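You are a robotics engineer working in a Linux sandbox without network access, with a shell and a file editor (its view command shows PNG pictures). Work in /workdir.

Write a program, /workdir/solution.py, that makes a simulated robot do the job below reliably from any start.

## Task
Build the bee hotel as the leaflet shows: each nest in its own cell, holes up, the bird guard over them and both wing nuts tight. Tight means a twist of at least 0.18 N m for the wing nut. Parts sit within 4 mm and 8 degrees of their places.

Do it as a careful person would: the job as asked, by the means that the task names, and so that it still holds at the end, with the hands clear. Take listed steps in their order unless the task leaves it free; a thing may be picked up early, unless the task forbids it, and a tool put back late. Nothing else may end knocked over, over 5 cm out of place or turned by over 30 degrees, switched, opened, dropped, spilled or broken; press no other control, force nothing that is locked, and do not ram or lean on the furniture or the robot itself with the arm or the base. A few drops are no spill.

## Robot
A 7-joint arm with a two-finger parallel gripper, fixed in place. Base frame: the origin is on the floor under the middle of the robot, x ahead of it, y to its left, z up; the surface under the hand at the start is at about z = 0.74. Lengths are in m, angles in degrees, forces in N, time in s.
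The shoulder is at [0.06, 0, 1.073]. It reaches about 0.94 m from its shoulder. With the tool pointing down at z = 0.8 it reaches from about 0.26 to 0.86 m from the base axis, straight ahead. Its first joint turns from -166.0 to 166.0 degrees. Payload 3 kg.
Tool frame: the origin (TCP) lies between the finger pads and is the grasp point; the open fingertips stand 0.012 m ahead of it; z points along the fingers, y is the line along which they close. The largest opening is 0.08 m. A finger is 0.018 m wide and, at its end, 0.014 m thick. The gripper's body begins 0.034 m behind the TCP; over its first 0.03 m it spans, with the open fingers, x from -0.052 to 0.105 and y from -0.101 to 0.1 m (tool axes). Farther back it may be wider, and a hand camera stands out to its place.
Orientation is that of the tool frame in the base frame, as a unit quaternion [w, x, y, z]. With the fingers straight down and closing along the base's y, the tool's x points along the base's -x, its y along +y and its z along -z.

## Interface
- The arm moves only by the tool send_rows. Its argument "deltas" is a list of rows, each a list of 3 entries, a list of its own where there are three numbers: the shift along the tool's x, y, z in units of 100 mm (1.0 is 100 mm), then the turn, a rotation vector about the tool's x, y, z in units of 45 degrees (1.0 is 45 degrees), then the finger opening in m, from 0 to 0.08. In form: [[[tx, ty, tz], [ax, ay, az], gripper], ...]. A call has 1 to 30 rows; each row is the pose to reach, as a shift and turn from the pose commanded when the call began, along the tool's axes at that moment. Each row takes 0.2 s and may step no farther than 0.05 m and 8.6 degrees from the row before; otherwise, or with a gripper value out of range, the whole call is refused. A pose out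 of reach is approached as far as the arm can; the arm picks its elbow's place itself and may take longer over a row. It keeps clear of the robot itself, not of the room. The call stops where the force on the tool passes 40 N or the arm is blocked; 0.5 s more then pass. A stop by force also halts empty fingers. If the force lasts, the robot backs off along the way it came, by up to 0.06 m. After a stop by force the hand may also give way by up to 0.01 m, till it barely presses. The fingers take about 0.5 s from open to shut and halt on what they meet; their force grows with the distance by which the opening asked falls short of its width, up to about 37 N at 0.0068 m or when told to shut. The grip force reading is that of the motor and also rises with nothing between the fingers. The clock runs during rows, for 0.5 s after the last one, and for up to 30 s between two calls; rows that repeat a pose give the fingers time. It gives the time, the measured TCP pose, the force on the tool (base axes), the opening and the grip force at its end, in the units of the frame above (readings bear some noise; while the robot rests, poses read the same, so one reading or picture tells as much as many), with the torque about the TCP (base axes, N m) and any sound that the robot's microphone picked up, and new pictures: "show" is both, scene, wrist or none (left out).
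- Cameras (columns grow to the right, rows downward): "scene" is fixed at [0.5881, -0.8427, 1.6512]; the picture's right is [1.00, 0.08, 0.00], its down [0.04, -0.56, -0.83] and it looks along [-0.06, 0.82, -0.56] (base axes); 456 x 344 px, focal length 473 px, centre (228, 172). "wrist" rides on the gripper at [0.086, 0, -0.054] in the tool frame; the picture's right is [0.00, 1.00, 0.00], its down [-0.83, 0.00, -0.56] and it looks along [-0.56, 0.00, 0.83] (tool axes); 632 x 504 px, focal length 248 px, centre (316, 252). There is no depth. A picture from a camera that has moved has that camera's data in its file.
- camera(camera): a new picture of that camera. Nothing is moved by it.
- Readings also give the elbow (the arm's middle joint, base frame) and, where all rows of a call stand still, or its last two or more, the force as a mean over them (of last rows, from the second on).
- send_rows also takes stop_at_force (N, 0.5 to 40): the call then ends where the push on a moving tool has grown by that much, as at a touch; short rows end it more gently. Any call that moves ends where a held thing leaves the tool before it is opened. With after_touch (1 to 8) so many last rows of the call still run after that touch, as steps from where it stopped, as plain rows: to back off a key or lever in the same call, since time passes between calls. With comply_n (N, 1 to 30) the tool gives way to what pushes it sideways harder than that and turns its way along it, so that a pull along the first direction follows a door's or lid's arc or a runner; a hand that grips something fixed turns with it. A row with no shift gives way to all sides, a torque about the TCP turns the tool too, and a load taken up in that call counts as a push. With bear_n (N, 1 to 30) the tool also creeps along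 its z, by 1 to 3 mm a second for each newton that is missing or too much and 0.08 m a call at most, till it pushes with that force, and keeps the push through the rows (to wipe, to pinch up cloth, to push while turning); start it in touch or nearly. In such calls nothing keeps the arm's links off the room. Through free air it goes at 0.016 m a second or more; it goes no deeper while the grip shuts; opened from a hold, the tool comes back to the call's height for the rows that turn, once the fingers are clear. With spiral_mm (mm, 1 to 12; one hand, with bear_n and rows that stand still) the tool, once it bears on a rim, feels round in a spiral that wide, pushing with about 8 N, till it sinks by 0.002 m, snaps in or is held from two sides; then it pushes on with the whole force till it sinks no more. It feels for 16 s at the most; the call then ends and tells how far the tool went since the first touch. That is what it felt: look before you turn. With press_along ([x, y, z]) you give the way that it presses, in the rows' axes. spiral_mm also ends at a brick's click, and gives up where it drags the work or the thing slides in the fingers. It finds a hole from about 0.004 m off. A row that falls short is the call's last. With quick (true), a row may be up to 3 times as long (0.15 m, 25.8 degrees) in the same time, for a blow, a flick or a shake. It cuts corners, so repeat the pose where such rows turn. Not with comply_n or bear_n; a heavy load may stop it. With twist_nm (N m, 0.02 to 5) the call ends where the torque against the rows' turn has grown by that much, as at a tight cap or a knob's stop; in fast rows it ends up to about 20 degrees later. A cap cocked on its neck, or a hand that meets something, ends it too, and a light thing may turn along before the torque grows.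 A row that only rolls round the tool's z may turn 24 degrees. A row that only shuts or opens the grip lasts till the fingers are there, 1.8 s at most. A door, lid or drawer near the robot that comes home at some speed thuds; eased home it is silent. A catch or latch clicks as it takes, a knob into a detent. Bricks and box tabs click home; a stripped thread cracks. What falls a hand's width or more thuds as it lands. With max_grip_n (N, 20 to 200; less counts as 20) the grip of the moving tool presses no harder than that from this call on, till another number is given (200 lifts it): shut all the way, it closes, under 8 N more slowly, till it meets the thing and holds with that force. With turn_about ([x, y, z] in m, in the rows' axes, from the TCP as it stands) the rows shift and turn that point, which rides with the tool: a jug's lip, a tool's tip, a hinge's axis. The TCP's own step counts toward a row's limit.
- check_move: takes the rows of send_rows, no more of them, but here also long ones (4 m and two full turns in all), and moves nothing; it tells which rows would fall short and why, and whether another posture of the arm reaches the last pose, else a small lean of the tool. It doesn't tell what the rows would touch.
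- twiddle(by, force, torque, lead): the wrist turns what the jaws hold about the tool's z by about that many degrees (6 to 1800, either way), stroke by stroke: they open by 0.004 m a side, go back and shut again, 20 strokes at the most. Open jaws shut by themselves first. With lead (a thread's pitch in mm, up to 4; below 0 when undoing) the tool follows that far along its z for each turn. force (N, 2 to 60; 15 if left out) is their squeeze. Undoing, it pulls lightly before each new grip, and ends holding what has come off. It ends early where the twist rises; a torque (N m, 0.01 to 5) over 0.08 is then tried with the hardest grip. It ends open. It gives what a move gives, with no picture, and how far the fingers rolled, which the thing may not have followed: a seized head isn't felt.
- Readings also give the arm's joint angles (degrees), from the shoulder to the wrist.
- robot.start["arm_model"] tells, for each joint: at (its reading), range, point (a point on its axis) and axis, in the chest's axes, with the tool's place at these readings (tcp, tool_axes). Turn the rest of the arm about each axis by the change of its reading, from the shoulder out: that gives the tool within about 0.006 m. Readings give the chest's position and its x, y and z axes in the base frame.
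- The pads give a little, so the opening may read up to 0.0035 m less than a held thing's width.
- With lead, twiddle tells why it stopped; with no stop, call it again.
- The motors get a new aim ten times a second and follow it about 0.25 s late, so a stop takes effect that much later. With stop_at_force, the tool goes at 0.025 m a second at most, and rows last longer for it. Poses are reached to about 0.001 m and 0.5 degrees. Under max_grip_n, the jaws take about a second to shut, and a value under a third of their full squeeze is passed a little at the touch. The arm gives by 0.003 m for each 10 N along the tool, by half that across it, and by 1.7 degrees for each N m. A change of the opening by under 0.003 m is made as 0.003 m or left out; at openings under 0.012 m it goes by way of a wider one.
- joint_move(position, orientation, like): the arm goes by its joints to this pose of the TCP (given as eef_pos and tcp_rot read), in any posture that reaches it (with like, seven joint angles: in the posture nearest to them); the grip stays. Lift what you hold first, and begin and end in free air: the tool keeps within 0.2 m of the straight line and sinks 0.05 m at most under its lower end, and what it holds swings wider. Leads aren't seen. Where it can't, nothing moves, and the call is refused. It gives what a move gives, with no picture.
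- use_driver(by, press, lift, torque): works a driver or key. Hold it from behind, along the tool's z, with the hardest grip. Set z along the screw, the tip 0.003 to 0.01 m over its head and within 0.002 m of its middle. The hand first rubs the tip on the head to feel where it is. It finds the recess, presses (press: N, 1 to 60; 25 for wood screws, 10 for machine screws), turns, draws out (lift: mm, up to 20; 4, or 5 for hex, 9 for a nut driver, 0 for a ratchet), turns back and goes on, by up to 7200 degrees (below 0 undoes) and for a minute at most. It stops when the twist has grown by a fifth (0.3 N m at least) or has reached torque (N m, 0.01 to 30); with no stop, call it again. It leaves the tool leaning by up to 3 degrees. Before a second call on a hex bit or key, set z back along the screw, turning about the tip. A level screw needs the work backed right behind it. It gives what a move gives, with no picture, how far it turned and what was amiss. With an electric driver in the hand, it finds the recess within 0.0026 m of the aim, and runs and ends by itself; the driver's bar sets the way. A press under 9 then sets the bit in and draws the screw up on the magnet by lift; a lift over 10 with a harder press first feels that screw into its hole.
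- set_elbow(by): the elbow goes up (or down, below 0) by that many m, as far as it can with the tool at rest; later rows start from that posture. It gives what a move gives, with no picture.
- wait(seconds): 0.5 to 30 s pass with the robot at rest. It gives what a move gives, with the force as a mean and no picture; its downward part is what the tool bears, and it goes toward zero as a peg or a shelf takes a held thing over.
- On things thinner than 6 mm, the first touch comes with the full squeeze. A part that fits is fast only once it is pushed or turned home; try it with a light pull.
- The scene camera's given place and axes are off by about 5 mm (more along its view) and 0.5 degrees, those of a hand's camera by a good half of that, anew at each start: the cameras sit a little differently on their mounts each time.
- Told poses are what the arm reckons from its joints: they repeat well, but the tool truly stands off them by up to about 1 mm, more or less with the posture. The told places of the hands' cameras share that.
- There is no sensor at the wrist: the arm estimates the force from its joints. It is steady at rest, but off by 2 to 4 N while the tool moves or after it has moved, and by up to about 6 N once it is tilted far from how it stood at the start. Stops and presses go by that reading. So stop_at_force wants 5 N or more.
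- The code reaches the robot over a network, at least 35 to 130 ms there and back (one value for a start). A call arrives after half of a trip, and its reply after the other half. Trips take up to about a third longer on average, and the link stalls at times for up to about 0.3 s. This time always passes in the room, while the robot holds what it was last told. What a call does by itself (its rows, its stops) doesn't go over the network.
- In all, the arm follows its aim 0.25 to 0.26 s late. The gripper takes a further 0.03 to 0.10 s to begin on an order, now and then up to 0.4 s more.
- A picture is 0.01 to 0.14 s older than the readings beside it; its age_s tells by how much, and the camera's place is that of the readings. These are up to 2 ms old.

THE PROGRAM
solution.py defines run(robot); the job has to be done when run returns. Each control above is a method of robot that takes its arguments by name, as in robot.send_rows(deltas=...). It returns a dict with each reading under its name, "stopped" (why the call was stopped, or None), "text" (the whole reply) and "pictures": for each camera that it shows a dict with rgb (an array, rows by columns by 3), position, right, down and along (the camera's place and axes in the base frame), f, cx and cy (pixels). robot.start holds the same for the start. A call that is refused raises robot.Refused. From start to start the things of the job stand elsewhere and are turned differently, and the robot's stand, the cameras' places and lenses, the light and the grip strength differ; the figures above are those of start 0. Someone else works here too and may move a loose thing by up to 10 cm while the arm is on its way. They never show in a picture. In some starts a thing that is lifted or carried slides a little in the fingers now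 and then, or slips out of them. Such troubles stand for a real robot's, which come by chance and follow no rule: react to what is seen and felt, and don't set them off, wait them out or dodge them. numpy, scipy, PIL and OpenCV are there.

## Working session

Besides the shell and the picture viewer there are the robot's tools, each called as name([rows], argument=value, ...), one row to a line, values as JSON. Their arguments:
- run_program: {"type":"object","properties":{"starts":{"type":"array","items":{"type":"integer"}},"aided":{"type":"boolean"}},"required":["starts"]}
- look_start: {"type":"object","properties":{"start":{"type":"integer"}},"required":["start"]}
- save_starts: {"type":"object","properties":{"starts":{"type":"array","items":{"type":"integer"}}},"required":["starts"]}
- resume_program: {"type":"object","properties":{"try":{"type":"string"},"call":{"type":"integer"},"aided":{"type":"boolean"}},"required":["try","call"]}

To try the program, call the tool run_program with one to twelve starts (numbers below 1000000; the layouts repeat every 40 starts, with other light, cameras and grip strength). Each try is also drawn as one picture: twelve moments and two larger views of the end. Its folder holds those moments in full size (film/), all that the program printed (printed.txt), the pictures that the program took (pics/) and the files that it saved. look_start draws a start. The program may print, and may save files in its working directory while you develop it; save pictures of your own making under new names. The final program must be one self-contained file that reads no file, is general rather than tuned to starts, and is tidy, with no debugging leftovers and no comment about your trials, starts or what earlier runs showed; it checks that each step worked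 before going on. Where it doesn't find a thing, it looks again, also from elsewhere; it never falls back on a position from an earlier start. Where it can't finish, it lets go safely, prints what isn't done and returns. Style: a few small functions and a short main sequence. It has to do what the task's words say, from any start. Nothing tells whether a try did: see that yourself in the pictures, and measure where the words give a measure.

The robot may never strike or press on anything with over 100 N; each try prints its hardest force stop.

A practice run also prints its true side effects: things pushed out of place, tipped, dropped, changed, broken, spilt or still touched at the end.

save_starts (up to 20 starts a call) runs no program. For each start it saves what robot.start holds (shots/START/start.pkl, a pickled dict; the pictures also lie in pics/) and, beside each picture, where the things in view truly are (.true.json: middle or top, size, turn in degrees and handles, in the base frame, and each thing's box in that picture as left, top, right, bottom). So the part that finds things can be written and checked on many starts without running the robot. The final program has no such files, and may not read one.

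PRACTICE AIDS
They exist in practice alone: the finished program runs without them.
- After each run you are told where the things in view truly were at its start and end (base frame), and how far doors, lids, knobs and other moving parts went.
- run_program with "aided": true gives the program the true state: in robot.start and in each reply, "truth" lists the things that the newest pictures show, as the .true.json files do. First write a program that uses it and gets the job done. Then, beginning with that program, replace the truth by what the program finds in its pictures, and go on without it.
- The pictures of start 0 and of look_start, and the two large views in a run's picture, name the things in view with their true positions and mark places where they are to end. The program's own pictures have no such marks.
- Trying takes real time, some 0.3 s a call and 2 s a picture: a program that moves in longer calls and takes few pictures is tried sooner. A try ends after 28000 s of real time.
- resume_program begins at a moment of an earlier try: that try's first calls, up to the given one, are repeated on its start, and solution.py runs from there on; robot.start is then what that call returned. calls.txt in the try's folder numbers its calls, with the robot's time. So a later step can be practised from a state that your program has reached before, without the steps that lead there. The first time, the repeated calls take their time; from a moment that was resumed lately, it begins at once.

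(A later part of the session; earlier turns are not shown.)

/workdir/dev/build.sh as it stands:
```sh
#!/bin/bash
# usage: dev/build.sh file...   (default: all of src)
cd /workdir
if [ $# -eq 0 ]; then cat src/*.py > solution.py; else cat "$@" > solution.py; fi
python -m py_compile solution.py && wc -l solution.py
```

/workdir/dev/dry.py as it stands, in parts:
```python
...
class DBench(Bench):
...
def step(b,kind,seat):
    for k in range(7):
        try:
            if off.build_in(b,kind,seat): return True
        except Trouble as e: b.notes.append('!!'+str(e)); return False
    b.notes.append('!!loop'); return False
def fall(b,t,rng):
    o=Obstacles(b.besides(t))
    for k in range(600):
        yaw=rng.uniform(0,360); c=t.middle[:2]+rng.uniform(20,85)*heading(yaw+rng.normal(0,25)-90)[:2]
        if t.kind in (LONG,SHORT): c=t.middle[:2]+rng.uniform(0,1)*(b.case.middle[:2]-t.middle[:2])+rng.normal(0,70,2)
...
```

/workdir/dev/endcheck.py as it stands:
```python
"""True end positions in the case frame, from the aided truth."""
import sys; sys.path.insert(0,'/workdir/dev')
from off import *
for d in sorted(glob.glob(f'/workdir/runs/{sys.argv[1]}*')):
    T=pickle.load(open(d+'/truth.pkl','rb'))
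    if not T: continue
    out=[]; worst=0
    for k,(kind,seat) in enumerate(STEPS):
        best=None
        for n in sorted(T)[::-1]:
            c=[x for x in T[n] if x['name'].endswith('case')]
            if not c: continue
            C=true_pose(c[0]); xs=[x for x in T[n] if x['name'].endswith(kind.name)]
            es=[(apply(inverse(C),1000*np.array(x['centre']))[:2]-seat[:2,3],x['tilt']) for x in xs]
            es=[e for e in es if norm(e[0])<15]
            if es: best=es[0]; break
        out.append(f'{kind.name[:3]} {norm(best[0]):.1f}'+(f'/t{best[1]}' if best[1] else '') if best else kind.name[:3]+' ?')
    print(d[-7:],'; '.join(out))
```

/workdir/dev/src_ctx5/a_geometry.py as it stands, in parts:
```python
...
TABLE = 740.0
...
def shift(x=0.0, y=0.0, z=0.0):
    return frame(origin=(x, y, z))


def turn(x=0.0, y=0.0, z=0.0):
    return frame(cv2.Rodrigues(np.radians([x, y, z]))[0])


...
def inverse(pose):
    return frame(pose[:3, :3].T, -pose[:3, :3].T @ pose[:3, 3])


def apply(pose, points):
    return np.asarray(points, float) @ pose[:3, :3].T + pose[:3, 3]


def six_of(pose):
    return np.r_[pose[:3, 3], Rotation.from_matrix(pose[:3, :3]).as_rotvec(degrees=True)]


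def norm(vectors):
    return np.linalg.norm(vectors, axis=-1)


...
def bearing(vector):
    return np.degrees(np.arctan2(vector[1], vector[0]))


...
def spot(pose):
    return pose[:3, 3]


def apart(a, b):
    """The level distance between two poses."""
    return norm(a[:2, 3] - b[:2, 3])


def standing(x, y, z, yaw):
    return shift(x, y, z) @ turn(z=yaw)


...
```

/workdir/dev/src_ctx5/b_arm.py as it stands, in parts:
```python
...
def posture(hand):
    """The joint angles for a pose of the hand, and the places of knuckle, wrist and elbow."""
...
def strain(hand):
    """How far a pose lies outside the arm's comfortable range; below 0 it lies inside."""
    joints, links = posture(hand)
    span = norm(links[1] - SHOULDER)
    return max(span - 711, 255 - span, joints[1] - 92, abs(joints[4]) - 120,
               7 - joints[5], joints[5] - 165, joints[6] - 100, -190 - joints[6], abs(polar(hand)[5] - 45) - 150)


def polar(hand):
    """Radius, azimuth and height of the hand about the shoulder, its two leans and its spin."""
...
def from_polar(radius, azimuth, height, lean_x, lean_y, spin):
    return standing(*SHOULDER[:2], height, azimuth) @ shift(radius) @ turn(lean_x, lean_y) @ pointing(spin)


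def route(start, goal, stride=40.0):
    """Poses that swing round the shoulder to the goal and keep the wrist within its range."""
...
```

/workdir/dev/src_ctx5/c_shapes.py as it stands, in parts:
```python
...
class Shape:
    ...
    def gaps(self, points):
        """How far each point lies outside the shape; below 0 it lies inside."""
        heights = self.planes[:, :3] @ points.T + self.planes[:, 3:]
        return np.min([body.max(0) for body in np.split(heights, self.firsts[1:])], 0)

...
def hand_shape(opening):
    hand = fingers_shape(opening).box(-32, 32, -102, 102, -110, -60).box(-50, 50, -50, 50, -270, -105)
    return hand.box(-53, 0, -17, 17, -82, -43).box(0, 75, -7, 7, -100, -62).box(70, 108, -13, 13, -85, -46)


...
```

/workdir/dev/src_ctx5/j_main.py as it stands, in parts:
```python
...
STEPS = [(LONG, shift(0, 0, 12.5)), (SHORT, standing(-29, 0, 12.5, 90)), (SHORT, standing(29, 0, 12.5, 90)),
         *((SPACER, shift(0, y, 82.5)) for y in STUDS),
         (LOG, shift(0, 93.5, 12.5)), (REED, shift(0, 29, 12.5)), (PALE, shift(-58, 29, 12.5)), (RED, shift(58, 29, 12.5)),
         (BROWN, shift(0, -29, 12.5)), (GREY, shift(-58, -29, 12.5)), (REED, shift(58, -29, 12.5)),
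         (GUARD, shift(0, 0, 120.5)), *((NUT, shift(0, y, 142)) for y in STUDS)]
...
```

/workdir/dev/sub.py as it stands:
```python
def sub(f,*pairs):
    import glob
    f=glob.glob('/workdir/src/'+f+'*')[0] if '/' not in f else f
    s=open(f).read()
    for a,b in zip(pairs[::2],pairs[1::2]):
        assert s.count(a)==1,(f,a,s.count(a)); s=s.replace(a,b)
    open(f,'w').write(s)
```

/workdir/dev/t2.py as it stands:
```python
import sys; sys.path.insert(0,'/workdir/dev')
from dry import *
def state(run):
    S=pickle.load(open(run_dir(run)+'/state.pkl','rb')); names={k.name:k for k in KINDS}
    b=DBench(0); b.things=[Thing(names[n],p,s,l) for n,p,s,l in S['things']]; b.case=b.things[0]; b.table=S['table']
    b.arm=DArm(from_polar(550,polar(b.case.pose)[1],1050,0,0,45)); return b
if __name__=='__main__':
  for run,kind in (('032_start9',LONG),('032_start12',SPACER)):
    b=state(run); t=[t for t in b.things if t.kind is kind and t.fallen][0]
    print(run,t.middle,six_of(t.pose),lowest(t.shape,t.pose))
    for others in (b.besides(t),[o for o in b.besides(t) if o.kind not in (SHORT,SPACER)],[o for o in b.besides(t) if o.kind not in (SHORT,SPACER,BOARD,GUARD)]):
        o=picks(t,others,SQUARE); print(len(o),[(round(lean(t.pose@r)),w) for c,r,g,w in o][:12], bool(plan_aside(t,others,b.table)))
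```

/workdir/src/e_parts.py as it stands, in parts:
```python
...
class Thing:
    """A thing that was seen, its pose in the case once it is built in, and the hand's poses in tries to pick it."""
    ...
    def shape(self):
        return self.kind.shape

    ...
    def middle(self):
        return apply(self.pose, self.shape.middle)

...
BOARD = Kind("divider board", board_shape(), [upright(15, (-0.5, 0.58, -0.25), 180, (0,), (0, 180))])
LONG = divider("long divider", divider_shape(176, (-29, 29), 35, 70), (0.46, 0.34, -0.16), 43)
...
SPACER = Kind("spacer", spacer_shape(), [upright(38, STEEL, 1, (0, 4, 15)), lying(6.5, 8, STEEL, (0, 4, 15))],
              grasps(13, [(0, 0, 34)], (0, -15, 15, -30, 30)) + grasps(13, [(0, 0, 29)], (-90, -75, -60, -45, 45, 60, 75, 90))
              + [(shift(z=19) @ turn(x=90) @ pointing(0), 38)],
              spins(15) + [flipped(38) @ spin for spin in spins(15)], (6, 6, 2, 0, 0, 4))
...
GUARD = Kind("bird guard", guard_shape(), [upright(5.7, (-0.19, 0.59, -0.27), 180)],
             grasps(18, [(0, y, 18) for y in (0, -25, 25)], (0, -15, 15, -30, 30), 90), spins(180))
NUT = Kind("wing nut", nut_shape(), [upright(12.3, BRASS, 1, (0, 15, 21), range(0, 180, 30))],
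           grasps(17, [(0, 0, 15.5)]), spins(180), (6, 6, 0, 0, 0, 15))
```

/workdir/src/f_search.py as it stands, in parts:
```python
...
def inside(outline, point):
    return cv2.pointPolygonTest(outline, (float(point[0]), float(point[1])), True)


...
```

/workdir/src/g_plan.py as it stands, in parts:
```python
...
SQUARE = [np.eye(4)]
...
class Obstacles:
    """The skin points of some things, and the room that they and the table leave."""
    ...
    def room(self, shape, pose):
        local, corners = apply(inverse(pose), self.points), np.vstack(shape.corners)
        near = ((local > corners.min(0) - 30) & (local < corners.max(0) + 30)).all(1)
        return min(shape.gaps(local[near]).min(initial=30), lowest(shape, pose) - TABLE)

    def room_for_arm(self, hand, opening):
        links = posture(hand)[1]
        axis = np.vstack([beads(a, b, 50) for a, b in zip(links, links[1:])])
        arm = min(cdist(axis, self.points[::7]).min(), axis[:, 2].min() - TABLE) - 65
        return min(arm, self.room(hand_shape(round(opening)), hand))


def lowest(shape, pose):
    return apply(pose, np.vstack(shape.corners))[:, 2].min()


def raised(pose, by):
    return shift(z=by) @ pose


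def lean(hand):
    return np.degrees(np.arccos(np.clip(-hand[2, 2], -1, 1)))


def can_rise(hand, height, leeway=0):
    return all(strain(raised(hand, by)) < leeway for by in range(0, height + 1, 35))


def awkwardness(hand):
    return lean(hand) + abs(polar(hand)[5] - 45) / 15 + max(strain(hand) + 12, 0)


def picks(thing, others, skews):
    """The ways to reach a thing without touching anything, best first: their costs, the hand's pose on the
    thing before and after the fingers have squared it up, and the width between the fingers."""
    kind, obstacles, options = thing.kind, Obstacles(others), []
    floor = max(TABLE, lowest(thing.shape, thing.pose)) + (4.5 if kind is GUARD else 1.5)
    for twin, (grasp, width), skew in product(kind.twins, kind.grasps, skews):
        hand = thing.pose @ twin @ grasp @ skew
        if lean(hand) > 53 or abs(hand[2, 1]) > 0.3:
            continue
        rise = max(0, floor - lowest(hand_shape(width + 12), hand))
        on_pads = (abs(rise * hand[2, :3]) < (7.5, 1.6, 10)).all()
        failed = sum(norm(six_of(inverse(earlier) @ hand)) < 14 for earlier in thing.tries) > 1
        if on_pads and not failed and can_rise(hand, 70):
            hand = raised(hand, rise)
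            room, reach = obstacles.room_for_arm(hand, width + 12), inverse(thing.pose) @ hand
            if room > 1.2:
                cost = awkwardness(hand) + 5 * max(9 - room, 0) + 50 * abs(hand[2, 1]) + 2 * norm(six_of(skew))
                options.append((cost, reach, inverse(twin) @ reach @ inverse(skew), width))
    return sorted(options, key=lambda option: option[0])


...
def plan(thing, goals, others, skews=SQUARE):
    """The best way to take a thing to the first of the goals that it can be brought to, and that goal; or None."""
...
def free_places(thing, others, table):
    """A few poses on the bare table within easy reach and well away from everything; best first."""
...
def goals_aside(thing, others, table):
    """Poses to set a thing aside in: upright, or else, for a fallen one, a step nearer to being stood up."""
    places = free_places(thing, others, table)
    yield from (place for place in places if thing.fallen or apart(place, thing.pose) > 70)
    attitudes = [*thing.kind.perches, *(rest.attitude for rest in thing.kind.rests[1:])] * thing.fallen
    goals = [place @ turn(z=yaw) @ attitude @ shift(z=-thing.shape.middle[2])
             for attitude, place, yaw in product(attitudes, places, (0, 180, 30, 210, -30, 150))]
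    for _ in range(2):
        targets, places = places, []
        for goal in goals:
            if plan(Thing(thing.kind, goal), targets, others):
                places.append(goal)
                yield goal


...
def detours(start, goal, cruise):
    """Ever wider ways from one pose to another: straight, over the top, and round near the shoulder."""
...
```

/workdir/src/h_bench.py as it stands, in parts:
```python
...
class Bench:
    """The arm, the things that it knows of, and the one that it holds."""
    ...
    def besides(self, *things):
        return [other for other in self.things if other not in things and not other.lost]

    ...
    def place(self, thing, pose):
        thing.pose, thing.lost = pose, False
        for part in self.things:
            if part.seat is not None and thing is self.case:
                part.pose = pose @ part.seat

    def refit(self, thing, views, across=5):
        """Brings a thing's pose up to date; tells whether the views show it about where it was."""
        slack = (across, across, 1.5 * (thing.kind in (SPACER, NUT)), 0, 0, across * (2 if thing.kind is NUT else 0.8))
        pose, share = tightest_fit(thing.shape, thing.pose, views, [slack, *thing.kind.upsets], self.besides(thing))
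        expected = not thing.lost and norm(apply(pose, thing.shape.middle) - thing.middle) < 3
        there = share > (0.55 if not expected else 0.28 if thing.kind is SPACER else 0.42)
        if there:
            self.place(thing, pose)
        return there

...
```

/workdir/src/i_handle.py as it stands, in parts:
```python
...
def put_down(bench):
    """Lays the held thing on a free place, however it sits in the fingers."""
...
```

```bash
cd /workdir; cat > dev/t3.py <<'E'
from t2 import *
b=state('032_start9'); t=[t for t in b.things if t.kind is LONG][0]; others=b.besides(t)
places=free_places(t,others,b.table)
ob=Obstacles(others)
for place in places:
  print(polar(place)[:2], norm(ob.points[:,:2]-spot(place)[:2]).min(), inside(b.table,spot(place)), 'upright room', ob.room(LONG.shape,raised(place,40)))
  for yaw in (0,180,30,210):
    goal=place@turn(z=yaw)@LONG.perches[0]@shift(z=-35)
    o=picks(Thing(LONG,goal),others,SQUARE)
    print('  ',yaw,[(w,round(lean(goal@r)),[(round(lean(p@tw@g)),round(strain(p@tw@g)),round(strain(raised(p@tw@g,140))),round(ob.room_for_arm(raised(p@tw@g,3),13))) for p in places for tw in LONG.twins]) for c,r,g,w in o if w==6][:1])
E
cd dev; python t3.py
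```

```text
[670.  -4.] 155.52215898309368 75.84449604727313 upright room 30.0
   0 []
   180 [(6, 37, [(53, 153, 152, 30), (53, 60, 60, 24), (53, 153, 152, 30), (53, 60, 60, 20), (53, 63, 62, 30), (53, 60, 60, 19), (53, 4, 2, -12), (53, 60, 60, -13)])]
   30 []
   210 [(6, 37, [(53, 153, 152, 30), (53, 60, 60, 24), (53, 153, 152, 30), (53, 60, 60, 20), (53, 63, 62, 30), (53, 60, 60, 19), (53, 4, 2, -12), (53, 60, 60, -13)])]
[670.   4.] 111.3118217981648 141.9403572503197 upright room 21.708647480535728
   0 []
   180 [(6, 37, [(53, 153, 152, 30), (53, 60, 60, 24), (53, 153, 152, 30), (53, 60, 60, 20), (53, 63, 62, 30), (53, 60, 60, 19), (53, 4, 2, -12), (53, 60, 60, -13)])]
   30 []
   210 [(6, 37, [(53, 153, 152, 30), (53, 60, 60, 24), (53, 153, 152, 30), (53, 60, 60, 20), (53, 63, 62, 30), (53, 60, 60, 19), (53, 4, 2, -12), (53, 60, 60, -13)])]
[580.  -4.] 103.52527647962516 57.027445473705335 upright room 30.0
   0 [(6, 37, [(53, 60, 60, 4), (53, 153, 152, 4), (53, 60, 60, -6), (53, 153, 152, 4), (53, 60, 60, 4), (53, 63, 62, 4), (53, 60, 60, -13), (53, 4, 2, -12)])]
   180 []
   30 [(6, 37, [(53, 60, 60, 4), (53, 153, 152, 4), (53, 60, 60, -6), (53, 153, 152, 4), (53, 60, 60, 4), (53, 63, 62, 4), (53, 60, 60, -13), (53, 4, 2, -12)])]
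   210 [(6, 37, [(53, 153, 152, 30), (53, 60, 60, 24), (53, 153, 152, 30), (53, 60, 60, 20), (53, 63, 62, 30), (53, 60, 60, 19), (53, 4, 2, -12), (53, 60, 60, -13)])]
[520.  68.] 80.95768453954022 155.1757354599436 upright room -1.3244536963670486
   0 [(6, 37, [(53, 60, 60, 4), (53, 153, 152, 4), (53, 60, 60, -6), (53, 153, 152, 4), (53, 60, 60, 4), (53, 63, 62, 4), (53, 60, 60, -13), (53, 4, 2, -12)])]
   180 []
   30 [(6, 37, [(53, 60, 60, 4), (53, 153, 152, 4), (53, 60, 60, -6), (53, 153, 152, 4), (53, 60, 60, 4), (53, 63, 62, 4), (53, 60, 60, -13), (53, 4, 2, -12)])]
   210 [(6, 37, [(53, 153, 152, 30), (53, 60, 60, 24), (53, 153, 152, 30), (53, 60, 60, 20), (53, 63, 62, 30), (53, 60, 60, 19), (53, 4, 2, -12), (53, 60, 60, -13)])]
```

```bash
cd /workdir; python - <<'E'
import sys; sys.path.insert(0,'dev')
from sub import sub
sub('g_', '''        rise = max(0, floor - lowest(hand_shape(width + 12), hand))
        on_pads = (abs(rise * hand[2, :3]) < (7.5, 1.6, 10)).all()
        failed = sum(norm(six_of(inverse(earlier) @ hand)) < 14 for earlier in thing.tries) > 1
        if on_pads and not failed and can_rise(hand, 70):
            hand = raised(hand, rise)
            room, reach = obstacles.room_for_arm(hand, width + 12), inverse(thing.pose) @ hand
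            if room > 1.2:
                cost = awkwardness(hand) + 5 * max(9 - room, 0) + 50 * abs(hand[2, 1]) + 2 * norm(six_of(skew))
                options.append((cost, reach, inverse(twin) @ reach @ inverse(skew), width))
''', '''        if sum(norm(six_of(inverse(earlier) @ hand)) < 14 for earlier in thing.tries) > 1 or not can_rise(hand, 70):
            continue
        for rise in max(0, floor - lowest(hand_shape(width + 12), hand)) + np.array([0, 1.5]):
            on_pads = (abs(rise * hand[2, :3]) < (7.5, 1.6, 10)).all()
            room = obstacles.room_for_arm(raised(hand, rise), width + 12) if on_pads else -np.inf
            if room > 1.2:
                reach = inverse(thing.pose) @ raised(hand, rise)
                cost = awkwardness(hand) + 5 * max(9 - room, 0) + 50 * abs(hand[2, 1]) + 2 * norm(six_of(skew))
                options.append((cost, reach, inverse(twin) @ reach @ inverse(skew), width))
            if not -0.5 < room <= 1.2:
                break
''', '''    places = free_places(thing, others, table)
    yield from (place for place in places if thing.fallen or apart(place, thing.pose) > 70)
    attitudes = [*thing.kind.perches, *(rest.attitude for rest in thing.kind.rests[1:])] * thing.fallen
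    goals = [place @ turn(z=yaw) @ attitude @ shift(z=-thing.shape.middle[2])
             for attitude, place, yaw in product(attitudes, places, (0, 180, 30, 210, -30, 150))]
    for _ in range(2):
        targets, places = places, []
        for goal in goals:
            if plan(Thing(thing.kind, goal), targets, others):
                places.append(goal)
                yield goal
''', '''    kind, obstacles, places = thing.kind, Obstacles(others), free_places(thing, others, table)

    def clear_poses(attitudes, yaws):
        poses = [place @ turn(z=yaw) @ shift(*-apply(attitude, kind.shape.middle)[:2]) @ attitude
                 for attitude, place, yaw in product(attitudes, places, yaws)]
        return [pose for pose in poses if obstacles.room(kind.shape, raised(pose, 10)) > 9]

    nearer = clear_poses([np.eye(4)], range(0, 360 // len(kind.twins), 45))
    yield from (goal for goal in nearer if thing.fallen or apart(goal, thing.pose) > 70)
    goals = clear_poses([*kind.perches, *(rest.attitude for rest in kind.rests[1:])], (0, 180, 30, 210, -30, 150))
    for _ in range(2 if thing.fallen else 0):
        targets, nearer = nearer, []
        for goal in goals:
            if plan(Thing(kind, goal), targets, others):
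                nearer.append(goal)
                yield goal
''')
sub('h_', '''        thing.pose, thing.lost = pose, False
''', '''        thing.pose, thing.lost = pose, False
        if thing.kind is SPACER:
            thing.pose = raised(pose, max(0, support(thing.middle, self.besides(thing)) + 6.5 - thing.middle[2]))
''', '''        slack = (across, across, 1.5 * (thing.kind in (SPACER, NUT)), 0, 0, across * (2 if thing.kind is NUT else 0.8))
''', '''        small = thing.kind in (SPACER, NUT) and not thing.fallen
        slack = (across, across, 1.5 * small, 0, 0, across * (2 if thing.kind is NUT else 0.8))
''')
sub('g_', '''def raised(pose, by):''', '''def support(point, things):
    """The height of the table, or of the board or the guard where one of them lies under a point."""
    column = np.array([(*point[:2], TABLE + z) for z in np.arange(0, 28, 0.5)])
    within = [thing.shape.gaps(apply(inverse(thing.pose), column)) < 0.1 for thing in things if thing.kind in (BOARD, GUARD)]
    return max([TABLE, *(z for inner in within for z in column[inner, 2])])


def raised(pose, by):''')
E
sed -n 60,80p dev/dry.py; cat > dev/t3.py <<'E'
from t2 import *
for run,kind,i in (('032_start9',LONG,0),('032_start12',SPACER,4)):
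    b=state(run); t=[t for t in b.things if t.kind is kind and t.fallen][0]; b.place(t,t.pose); t0=time.time()
    print(t.middle,step(b,*STEPS[i]),b.notes,time.time()-t0)
E
cd dev; python t3.py
```

```text
    R=[r for r in R if r]; print(sum(r[0] for r in R),'of',len(R),'mean picks',np.mean([r[1].count('(') for r in R]).round(2))
    for ok,n in R:
        if not ok or len(sys.argv)>2: print(n[:230])
[533.49 235.81 768.96] True ['long ~(r570 l37 s-54)', 'long ~(r605 l37 s0)', 'long (r701 l0 s43)'] 1.811469316482544
[523.38 372.17 750.  ] True ['space~(r604 l30 s194)'] 0.6375677585601807
```

```bash
cd /workdir; cat > dev/t4.py <<'E'
from dry import *
def clear(b,t,p): return all(x.shape.gaps(apply(inverse(x.pose)@raised(p,.6),t.shape.skin)).min()>0 for x in b.besides(t)) and Obstacles(b.besides(t)).room(t.shape,raised(p,.6))>0
def case(a):
    s,i=a; b=DBench(s); rng=np.random.default_rng(s*100+i)
    for kind,seat in STEPS[:i]:
        t=next((t for t in b.things if t.kind is kind and t.seat is None),None)
        if t: t.seat=seat; t.pose=b.case.pose@seat
    kind,seat=STEPS[i]; ts=[t for t in b.things if t.kind is kind and t.seat is None]
    if not ts: return None
    t=ts[0]
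    for o in ts[1:]: o.seat=None
    for k in range(400):
        if kind is SPACER:
            c=t.middle[:2]+rng.normal(0,60,2); p=standing(*c,support(c,b.besides(t)),rng.uniform(0,360))@kind.rests[1].attitude@shift(z=-19)
        else:
            p=t.pose@shift(rng.normal(0,12),rng.normal(0,30),12.6)@turn(z=rng.normal(0,12)+rng.choice([0,180]))@kind.rests[1].attitude@shift(z=-35)
        if clear(b,t,p) and inside(b.table,spot(p))>15: t.pose=p; break
    else: return None
    t0=time.time(); ok=step(b,kind,seat)
    if ok and t.seat is None: ok=step(b,*STEPS[i+1])
    return ok,f'{s}:{i} {time.time()-t0:.0f}s r{polar(p)[0]:.0f} z{t.middle[2]:.0f} '+' '.join(b.notes)
if __name__=='__main__':
    from multiprocessing import Pool
    with Pool(2) as P: R=[r for r in P.map(case,eval(sys.argv[1]),1) if r]
    print(sum(r[0] for r in R),'of',len(R),'mean picks',np.mean([r[1].count('(') for r in R]).round(2))
    for ok,n in R:
        if not ok or len(sys.argv)>2: print(n[:200])
E
cd dev; time timeout 570 python t4.py "[(s,i) for s in range(40) for i in (0,1,3)]"
```

```text
108 of 111 mean picks 2.95
0:3 1s r817 z746 space~(r788 l45 s188) !!there is no clear way for the arm
18:0 48s r646 z771 brown(r774 l0 s4) short(r515 l0 s117) short(r465 l0 s120) !!the hand can't get at the long divider
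31:3 0s r747 z746 space~(r718 l30 s187) !!there is no clear way for the arm
real	2m41.976s
user	5m20.399s
sys	0m0.806s
```

```bash
cd /workdir; cat > dev/t3.py <<'E'
from t4 import *
import traceback
_tr=off.Bench.travel
def tr(b,goal):
    try: _tr(b,goal)
    except Trouble:
        print('from',polar(b.arm.pose),strain(b.arm.pose),'to',polar(goal),strain(goal),b.held and b.held.kind.name)
        ob=Obstacles(b.besides(b.held))
        print(' room',ob.room_for_arm(b.arm.pose,20),ob.room_for_arm(goal,20))
        for c in detours(b.arm.pose,goal,TABLE+140):
            P=[p for a,e in zip([b.arm.pose,*c],c) for p in route(a,e,15)]; print('  ',max(map(strain,P)).round(1),min(ob.room_for_arm(p,20) for p in P))
        raise
off.Bench.travel=tr
print(case((0,3))); print(case((31,3)))
E
cd dev; python t3.py
```

```text
from [786.02  10.15 873.97   0.     0.   180.  ] -10.000000000000028 to [788.06  10.05 789.85   6.58 -44.52 188.41] -6.58912826585123 None
 room 30.0 16.955486988968893
   26.1 16.95548698899465
   13.3 16.95548698899465
   15.2 16.95548698899465
   32.4 16.95548698899465
   15.3 16.95548698899465
   32.2 16.95548698899465
   12.6 16.95548698899465
   34.8 16.95548698899465
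   22.7 16.95548698899465
   34.6 16.95548698899465
   12.7 16.95548698899465
(False, '0:3 1s r817 z746 space~(r788 l45 s188) !!there is no clear way for the arm')
from [716.12  10.71 873.97   0.     0.   180.  ] -10.0 to [718.13  10.62 789.89   3.76 -29.76 187.19] -7.807068348715859 None
 room 30.0 16.11454803184573
   22.7 16.11454803181617
   30.2 16.11454803181617
   32.9 16.11454803181617
   34.5 16.11454803181617
   31.7 16.11454803181617
   33.8 16.11454803181617
   30.1 16.11454803181617
   30.1 16.11454803181617
   30.1 16.11454803181617
   30.1 16.11454803181617
   30.1 16.11454803181617
(False, '31:3 1s r747 z746 space~(r718 l30 s187) !!there is no clear way for the arm')
```

```bash
cd /workdir; python - <<'E'
import sys; sys.path.insert(0,'dev')
from sub import sub
sub('g_', '''    ways = [*((cruise + more, 999, 1) for more in (0, 30, 60, 120, 180)), (cruise + 30, 740, 0), (cruise + 90, 700, 0),
            (cruise + 120, 620, 1), (1130, 520, 0), (1130, 520, 1)]
    for height, radius, leaning in ways:
        ends = [raised(pose, np.clip(height - pose[2, 3], 0, 999 if radius == 999 else 90)) for pose in (start, goal)]
        tops = [from_polar(min(r, radius), azimuth, max(z, height), leaning * lean_x, leaning * lean_y, spin)
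                for r, azimuth, z, lean_x, lean_y, spin in map(polar, ends)]
        yield [ends[0], *tops, ends[1], goal]
''', '''    for height in cruise + np.array([0, 30, 60, 120, 180]):
        yield [*(raised(pose, max(height - pose[2, 3], 0)) for pose in (start, goal)), goal]
    for height, radius, leaning in ((cruise + 30, 740, 0), (cruise + 90, 700, 0), (cruise + 30, 800, 1),
                                    (cruise + 120, 620, 1), (1130, 520, 0), (1130, 520, 1)):
        ends = [raised(pose, np.clip(height - pose[2, 3], 0, 90)) for pose in (start, goal)]
        tops = [from_polar(min(r, radius), azimuth, max(z, height), leaning * lean_x, leaning * lean_y, np.clip(spin, -45, 135))
                for r, azimuth, z, lean_x, lean_y, spin in map(polar, ends)]
        yield [ends[0], *tops, ends[1], goal]
''')
E
cat > dev/t3.py <<'E'
from t4 import *
print(case((0,3))); print(case((31,3)))
_mw=off.make_way
def mw(b,t):
    r=_mw(b,t)
    if not r:
        o=b.besides(t); print(polar(shift(*t.middle)),bearing(t.pose[:3,0])-polar(shift(*t.middle))[1],[(round(lean(t.pose@r)),w,spot(r)) for c,r,g,w in picks(t,o,SQUARE)])
        print([(x.kind.name,apply(inverse(t.pose),x.middle).round()) for x in o if norm(x.middle-t.middle)<220])
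        print([polar(p)[:2] for p in free_places(t,o,b.table)])
    return r
off.make_way=mw
print(case((18,0)))
E
cd dev; python t3.py
```

```text
(False, '0:3 1s r817 z746 space~(r788 l45 s188) !!there is no clear way for the arm')
(False, '31:3 1s r747 z746 space~(r718 l30 s187) !!there is no clear way for the arm')
[615.27  23.01 770.6    0.     0.   156.99] -62.11554670378503 [(0, 70, array([-76. ,  10.5,  35. ])), (0, 70, array([25.33, 10.5 , 35.  ])), (0, 70, array([76. , 10.5, 35. ])), (0, 70, array([76. , 10.5, 35. ])), (0, 70, array([25.33, 10.5 , 35.  ])), (0, 70, array([-25.33,  10.5 ,  35.  ])), (0, 70, array([-25.33,  10.5 ,  35.  ])), (0, 70, array([-76. ,  10.5,  35. ])), (37, 70, array([25.33, 13.5 , 35.  ])), (37, 70, array([76. , 13.5, 35. ])), (37, 70, array([76. , 13.5, 35. ])), (37, 70, array([25.33, 13.5 , 35.  ])), (37, 70, array([-76. ,  13.5,  35. ])), (45, 70, array([76.  , 13.35, 35.  ])), (45, 70, array([25.33, 13.35, 35.  ])), (37, 70, array([-25.33,  13.5 ,  35.  ])), (45, 70, array([-76.  ,  13.35,  35.  ])), (45, 70, array([25.33, 13.35, 35.  ])), (52, 70, array([25.33, 13.79, 35.  ])), (45, 70, array([76.  , 13.35, 35.  ])), (37, 70, array([-25.33,  13.5 ,  35.  ])), (52, 70, array([76.  , 13.79, 35.  ])), (45, 70, array([-25.33,  13.35,  35.  ])), (45, 70, array([-25.33,  13.35,  35.  ])), (52, 70, array([-25.33,  13.79,  35.  ])), (52, 70, array([-76.  ,  13.79,  35.  ])), (52, 70, array([76.  , 13.79, 35.  ])), (52, 70, array([25.33, 13.79, 35.  ]))]
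[('short divider', array([201.,   4., 121.])), ('spacer', array([-47., -12., -20.])), ('brown nest block', array([-169.,   14.,  134.])), ('wing nut', array([117.,   1., 117.])), ('wing nut', array([117.,   1., 175.])), ('divider board', array([ 19., -17., 118.]))]
[array([670.,  24.])]
(False, "18:0 37s r646 z771 brown(r774 l0 s4) short(r515 l0 s117) short(r465 l0 s120) !!the hand can't get at the long divider")
```

```bash
cd /workdir; python - <<'E'
import sys; sys.path.insert(0,'dev')
from sub import sub
sub('g_', '''        if not places or (worth > 50 and all(apart(place, other) > 80 for other in places)):
''','''        if not places or (inside(table, spot(place)) > 30 and all(apart(place, other) > 80 for other in places)):
''', '''    for worth, place in sorted(rated''', '''    for _, place in sorted(rated''')
E
cat > dev/t3.py <<'E'
from t4 import *
print(case((18,0)))
_tr=off.Bench.travel
def tr(b,goal):
    try: _tr(b,goal)
    except Trouble:
        print('from',polar(b.arm.pose),strain(b.arm.pose),'to',polar(goal),strain(goal),b.held and b.held.kind.name)
        for k,c in enumerate(detours(b.arm.pose,raised(goal,70),TABLE+200)):
            P=[p for a,e in zip([b.arm.pose,*c],c) for p in route(a,e,15)]; w=max(P,key=strain); print('  ',strain(w).round(1),polar(w),posture(w)[0])
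        for z in (0,30,60,90,120): print(z,posture(raised(goal,z))[0],strain(raised(goal,z)))
        raise
off.Bench.travel=tr
print(case((31,3)))
E
cd dev; python t3.py
```

```text
(True, '18:0 12s r646 z787 space(r645 l18 s38) long ~(r654 l37 s-56) long ~(r455 l45 s0) long (r671 l0 s86)')
from [716.12  10.71 873.97   0.     0.   180.  ] -10.0 to [718.13  10.62 789.89   3.76 -29.76 187.19] -7.807068348715859 None
   23.2 [718.13  10.62 859.89   3.76 -29.76 187.19] [ 16.17  39.43   0.   102.14   5.58   8.48 123.18]
   34.1 [718.13  10.62 873.24   3.76 -29.76 187.19] [  14.85   37.03    0.    105.5    11.18    7.65 -224.14]
   33.8 [718.13  10.62 873.66   3.76 -29.76 187.19] [  14.81   36.96    0.    105.58   11.36    7.64 -223.77]
   34.7 [718.13  10.62 872.63   3.76 -29.76 187.19] [  14.92   37.13    0.    105.37   10.9     7.67 -224.69]
   34.1 [718.13  10.62 873.23   3.76 -29.76 187.19] [  14.85   37.03    0.    105.49   11.17    7.65 -224.15]
   33.8 [718.13  10.62 873.58   3.76 -29.76 187.19] [  14.82   36.98    0.    105.57   11.33    7.64 -223.84]
   34.6 [718.13  10.62 872.75   3.76 -29.76 187.19] [  14.9    37.11    0.    105.39   10.96    7.66 -224.58]
   34.6 [718.13  10.62 872.75   3.76 -29.76 187.19] [  14.9    37.11    0.    105.39   10.96    7.66 -224.58]
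   34.6 [718.13  10.62 872.75   3.76 -29.76 187.19] [  14.9    37.11    0.    105.39   10.96    7.66 -224.58]
   34.6 [718.13  10.62 872.75   3.76 -29.76 187.19] [  14.9    37.11    0.    105.39   10.96    7.66 -224.58]
   34.6 [718.13  10.62 872.75   3.76 -29.76 187.19] [  14.9    37.11    0.    105.39   10.96    7.66 -224.58]
   34.6 [718.13  10.62 872.75   3.76 -29.76 187.19] [  14.9    37.11    0.    105.39   10.96    7.66 -224.58]
0 [16.51 55.3   0.   76.27  2.05 18.45 58.76] -7.807068348715859
30 [17.61 47.9   0.   88.56  0.42 13.54 86.29] -6.536596948707368
60 [ 16.87  41.38   0.    99.18   2.85   9.45 113.86] 13.864623152469107
90 [  14.17   35.98    0.    106.7    13.9     7.59 -218.67] 28.665949341769362
120 [  12.3    32.1     0.    109.06   17.16    9.37 -205.43] 15.43178940702387
(False, '31:3 1s r747 z746 space~(r718 l30 s187) !!there is no clear way for the arm')
```

```bash
cd /workdir; sed -i 's/or not can_rise(hand, 70):/or not can_rise(hand, 105):/' src/g_plan.py; cd dev; (time timeout 570 python t4.py "[(s,i) for s in range(40) for i in (0,2,4)]") 2>&1 | grep -v '^$\|user\|sys'
```

```text
103 of 110 mean picks 2.49
1:2 1s r405 z771 short~(r349 l37 s126) !!there is no clear way for the arm
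1:4 6s r472 z762 !!the hand can't get at the spacer
5:4 3s r676 z746 space~(r677 l30 s-95) !!there is no clear way for the arm
6:4 2s r356 z746 space~(r329 l16 s32) !!there is no clear way for the arm
10:4 10s r657 z746 !!the hand can't get at the spacer
14:2 1s r375 z771 short~(r354 l52 s126) !!there is no clear way for the arm
24:4 1s r323 z746 space~(r338 l30 s56) !!there is no clear way for the arm
real	2m33.783s
```

```bash
cd /workdir/dev; (time timeout 570 python dry.py "[(s,i) for s in range(0,40) for i in (5+s%7,5+(s+3)%7)]") 2>&1 | grep -v '^$\|user\|sys'
```

```text
70 of 74 mean picks 2.54
1:9 r950 !!the hand can't get at the brown nest block
10:8 r853 !!the hand can't get at the red nest block
13:7 r879 !!the hand can't get at the pale nest block
17:8 r656 red n~(r622 l45 s191) !!there is no clear way for the arm
real	2m3.003s
```

```bash
cd /workdir/dev; python - <<'E'
from sub import sub
sub('/workdir/dev/dry.py', '''    for k in range(7):
''','''    for k in range(14):
''', '''        except Trouble as e: b.notes.append('!!'+str(e)); return False
''','''        except Trouble as e:
            b.notes.append('!!'+str(e)[:14]+('H' if b.held else ''))
            if "get at" in str(e): return False
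            b.arm.pose=raised(b.arm.pose,np.clip(TABLE+200-b.arm.pose[2,3],0,130)); h=b.held
            if h: off.put_down(b); h.lost=False; h.pose=raised(h.pose,TABLE-lowest(h.shape,h.pose))
''')
E
python t4.py "[(1,2),(5,4),(6,4),(14,2),(24,4),(1,4),(10,4)]" v; python dry.py "[(17,8)]" v
```

```text
5 of 7 mean picks 3.57
1:2 6s r405 z787 short~(r349 l37 s126) !!there is no clH short~(r349 l37 s114) !!there is no clH short~(r350 l37 s114) !!there is no clH short~(r350 l52 s112) short~(r645 l37 s180) short(r681 l0 s44)
5:4 7s r676 z841 space~(r677 l30 s-95) !!there is no clH space~(r581 l0 s84) space~(r575 l45 s119)
6:4 17s r356 z841 space~(r329 l16 s32) !!there is no cl space~(r329 l16 s32) !!there is no cl space~(r338 l30 s127) !!there is no cl space~(r338 l30 s127) !!there is no cl reed (r394 l0 s26) space~(r3
14:2 4s r375 z787 short~(r354 l52 s126) !!there is no cl short~(r354 l52 s126) !!there is no cl short~(r354 l37 s-54) short~(r635 l37 s0) short(r550 l0 s88)
24:4 8s r323 z841 space~(r338 l30 s56) !!there is no cl space~(r338 l30 s56) !!there is no cl space~(r330 l6 s-35) space~(r610 l30 s89)
1:4 7s r472 z762 !!the hand can't
10:4 8s r657 z746 !!the hand can't
1 of 1 mean picks 6.0
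17:8 r656 red n~(r622 l45 s191) !!there is no cl red n~(r622 l45 s191) !!there is no cl brown(r638 l0 s54) red n~(r678 l15 s30) red n~(r581 l45 s86) red n(r580 l0 s90)
```

```bash
cd /workdir; dev/build.sh src/*.py dev/instr.py; ls runs/032_start9; python dev/endcheck.py 032 | tail -12
```

```text
1561 solution.py
calls.txt
film
film.png
fits.pkl
joints.pkl
log.txt
pics
printed.txt
solution.py
state.pkl
truth.pkl
_start1 lon 0.3; sho 0.5; sho 0.5; spa 1.0; spa 0.8; nes 1.5; ree 2.1; pal 0.8; red 0.9; bro 0.9; gre 1.0; ree 1.1; bir 1.3; win 0.2; win 0.8
start11 lon 0.7; sho 0.1; sho 0.1; spa 0.4; spa 0.9; nes 0.9; ree 1.5; pal 1.0; red 0.9; bro 0.1; gre 0.3; ree 1.3; bir 0.7; win 0.4; win 0.9
start12 lon 0.7; sho 0.9; sho 0.5; spa 0.3; spa ?; nes ?; ree ?; pal ?; red ?; bro ?; gre ?; ree ?; bir ?; win ?; win ?
start16 lon 0.7; sho 1.1; sho 1.1; spa 0.5; spa 1.1/t180; nes 0.7; ree 1.5; pal 1.2; red 0.8; bro 0.9; gre 0.8; ree 1.5; bir 0.4; win 0.5; win 0.5
_start3 lon 0.5; sho 0.7; sho 0.4; spa 0.8; spa 0.7; nes 1.9; ree 2.0; pal 0.2; red 0.6; bro 0.4; gre 0.8; ree 0.9; bir 0.5; win 0.3; win 0.7
start38 lon 0.7; sho 0.1; sho 0.4; spa 0.3; spa 0.4; nes 1.7; ree 1.7; pal 0.2; red 0.5; bro 0.9; gre 1.1; ree 1.6; bir 0.5; win 0.3; win 1.1
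_start5 lon 0.6; sho 0.7; sho 0.6; spa 0.3; spa 0.5; nes 1.4; ree 0.8; pal 1.6; red 0.9; bro 1.4; gre 1.6; ree 1.5; bir 0.6; win 0.3; win 0.6
_start9 lon ?; sho ?; sho ?; spa ?; spa ?; nes ?; ree ?; pal ?; red ?; bro ?; gre ?; ree ?; bir ?; win ?; win ?
```

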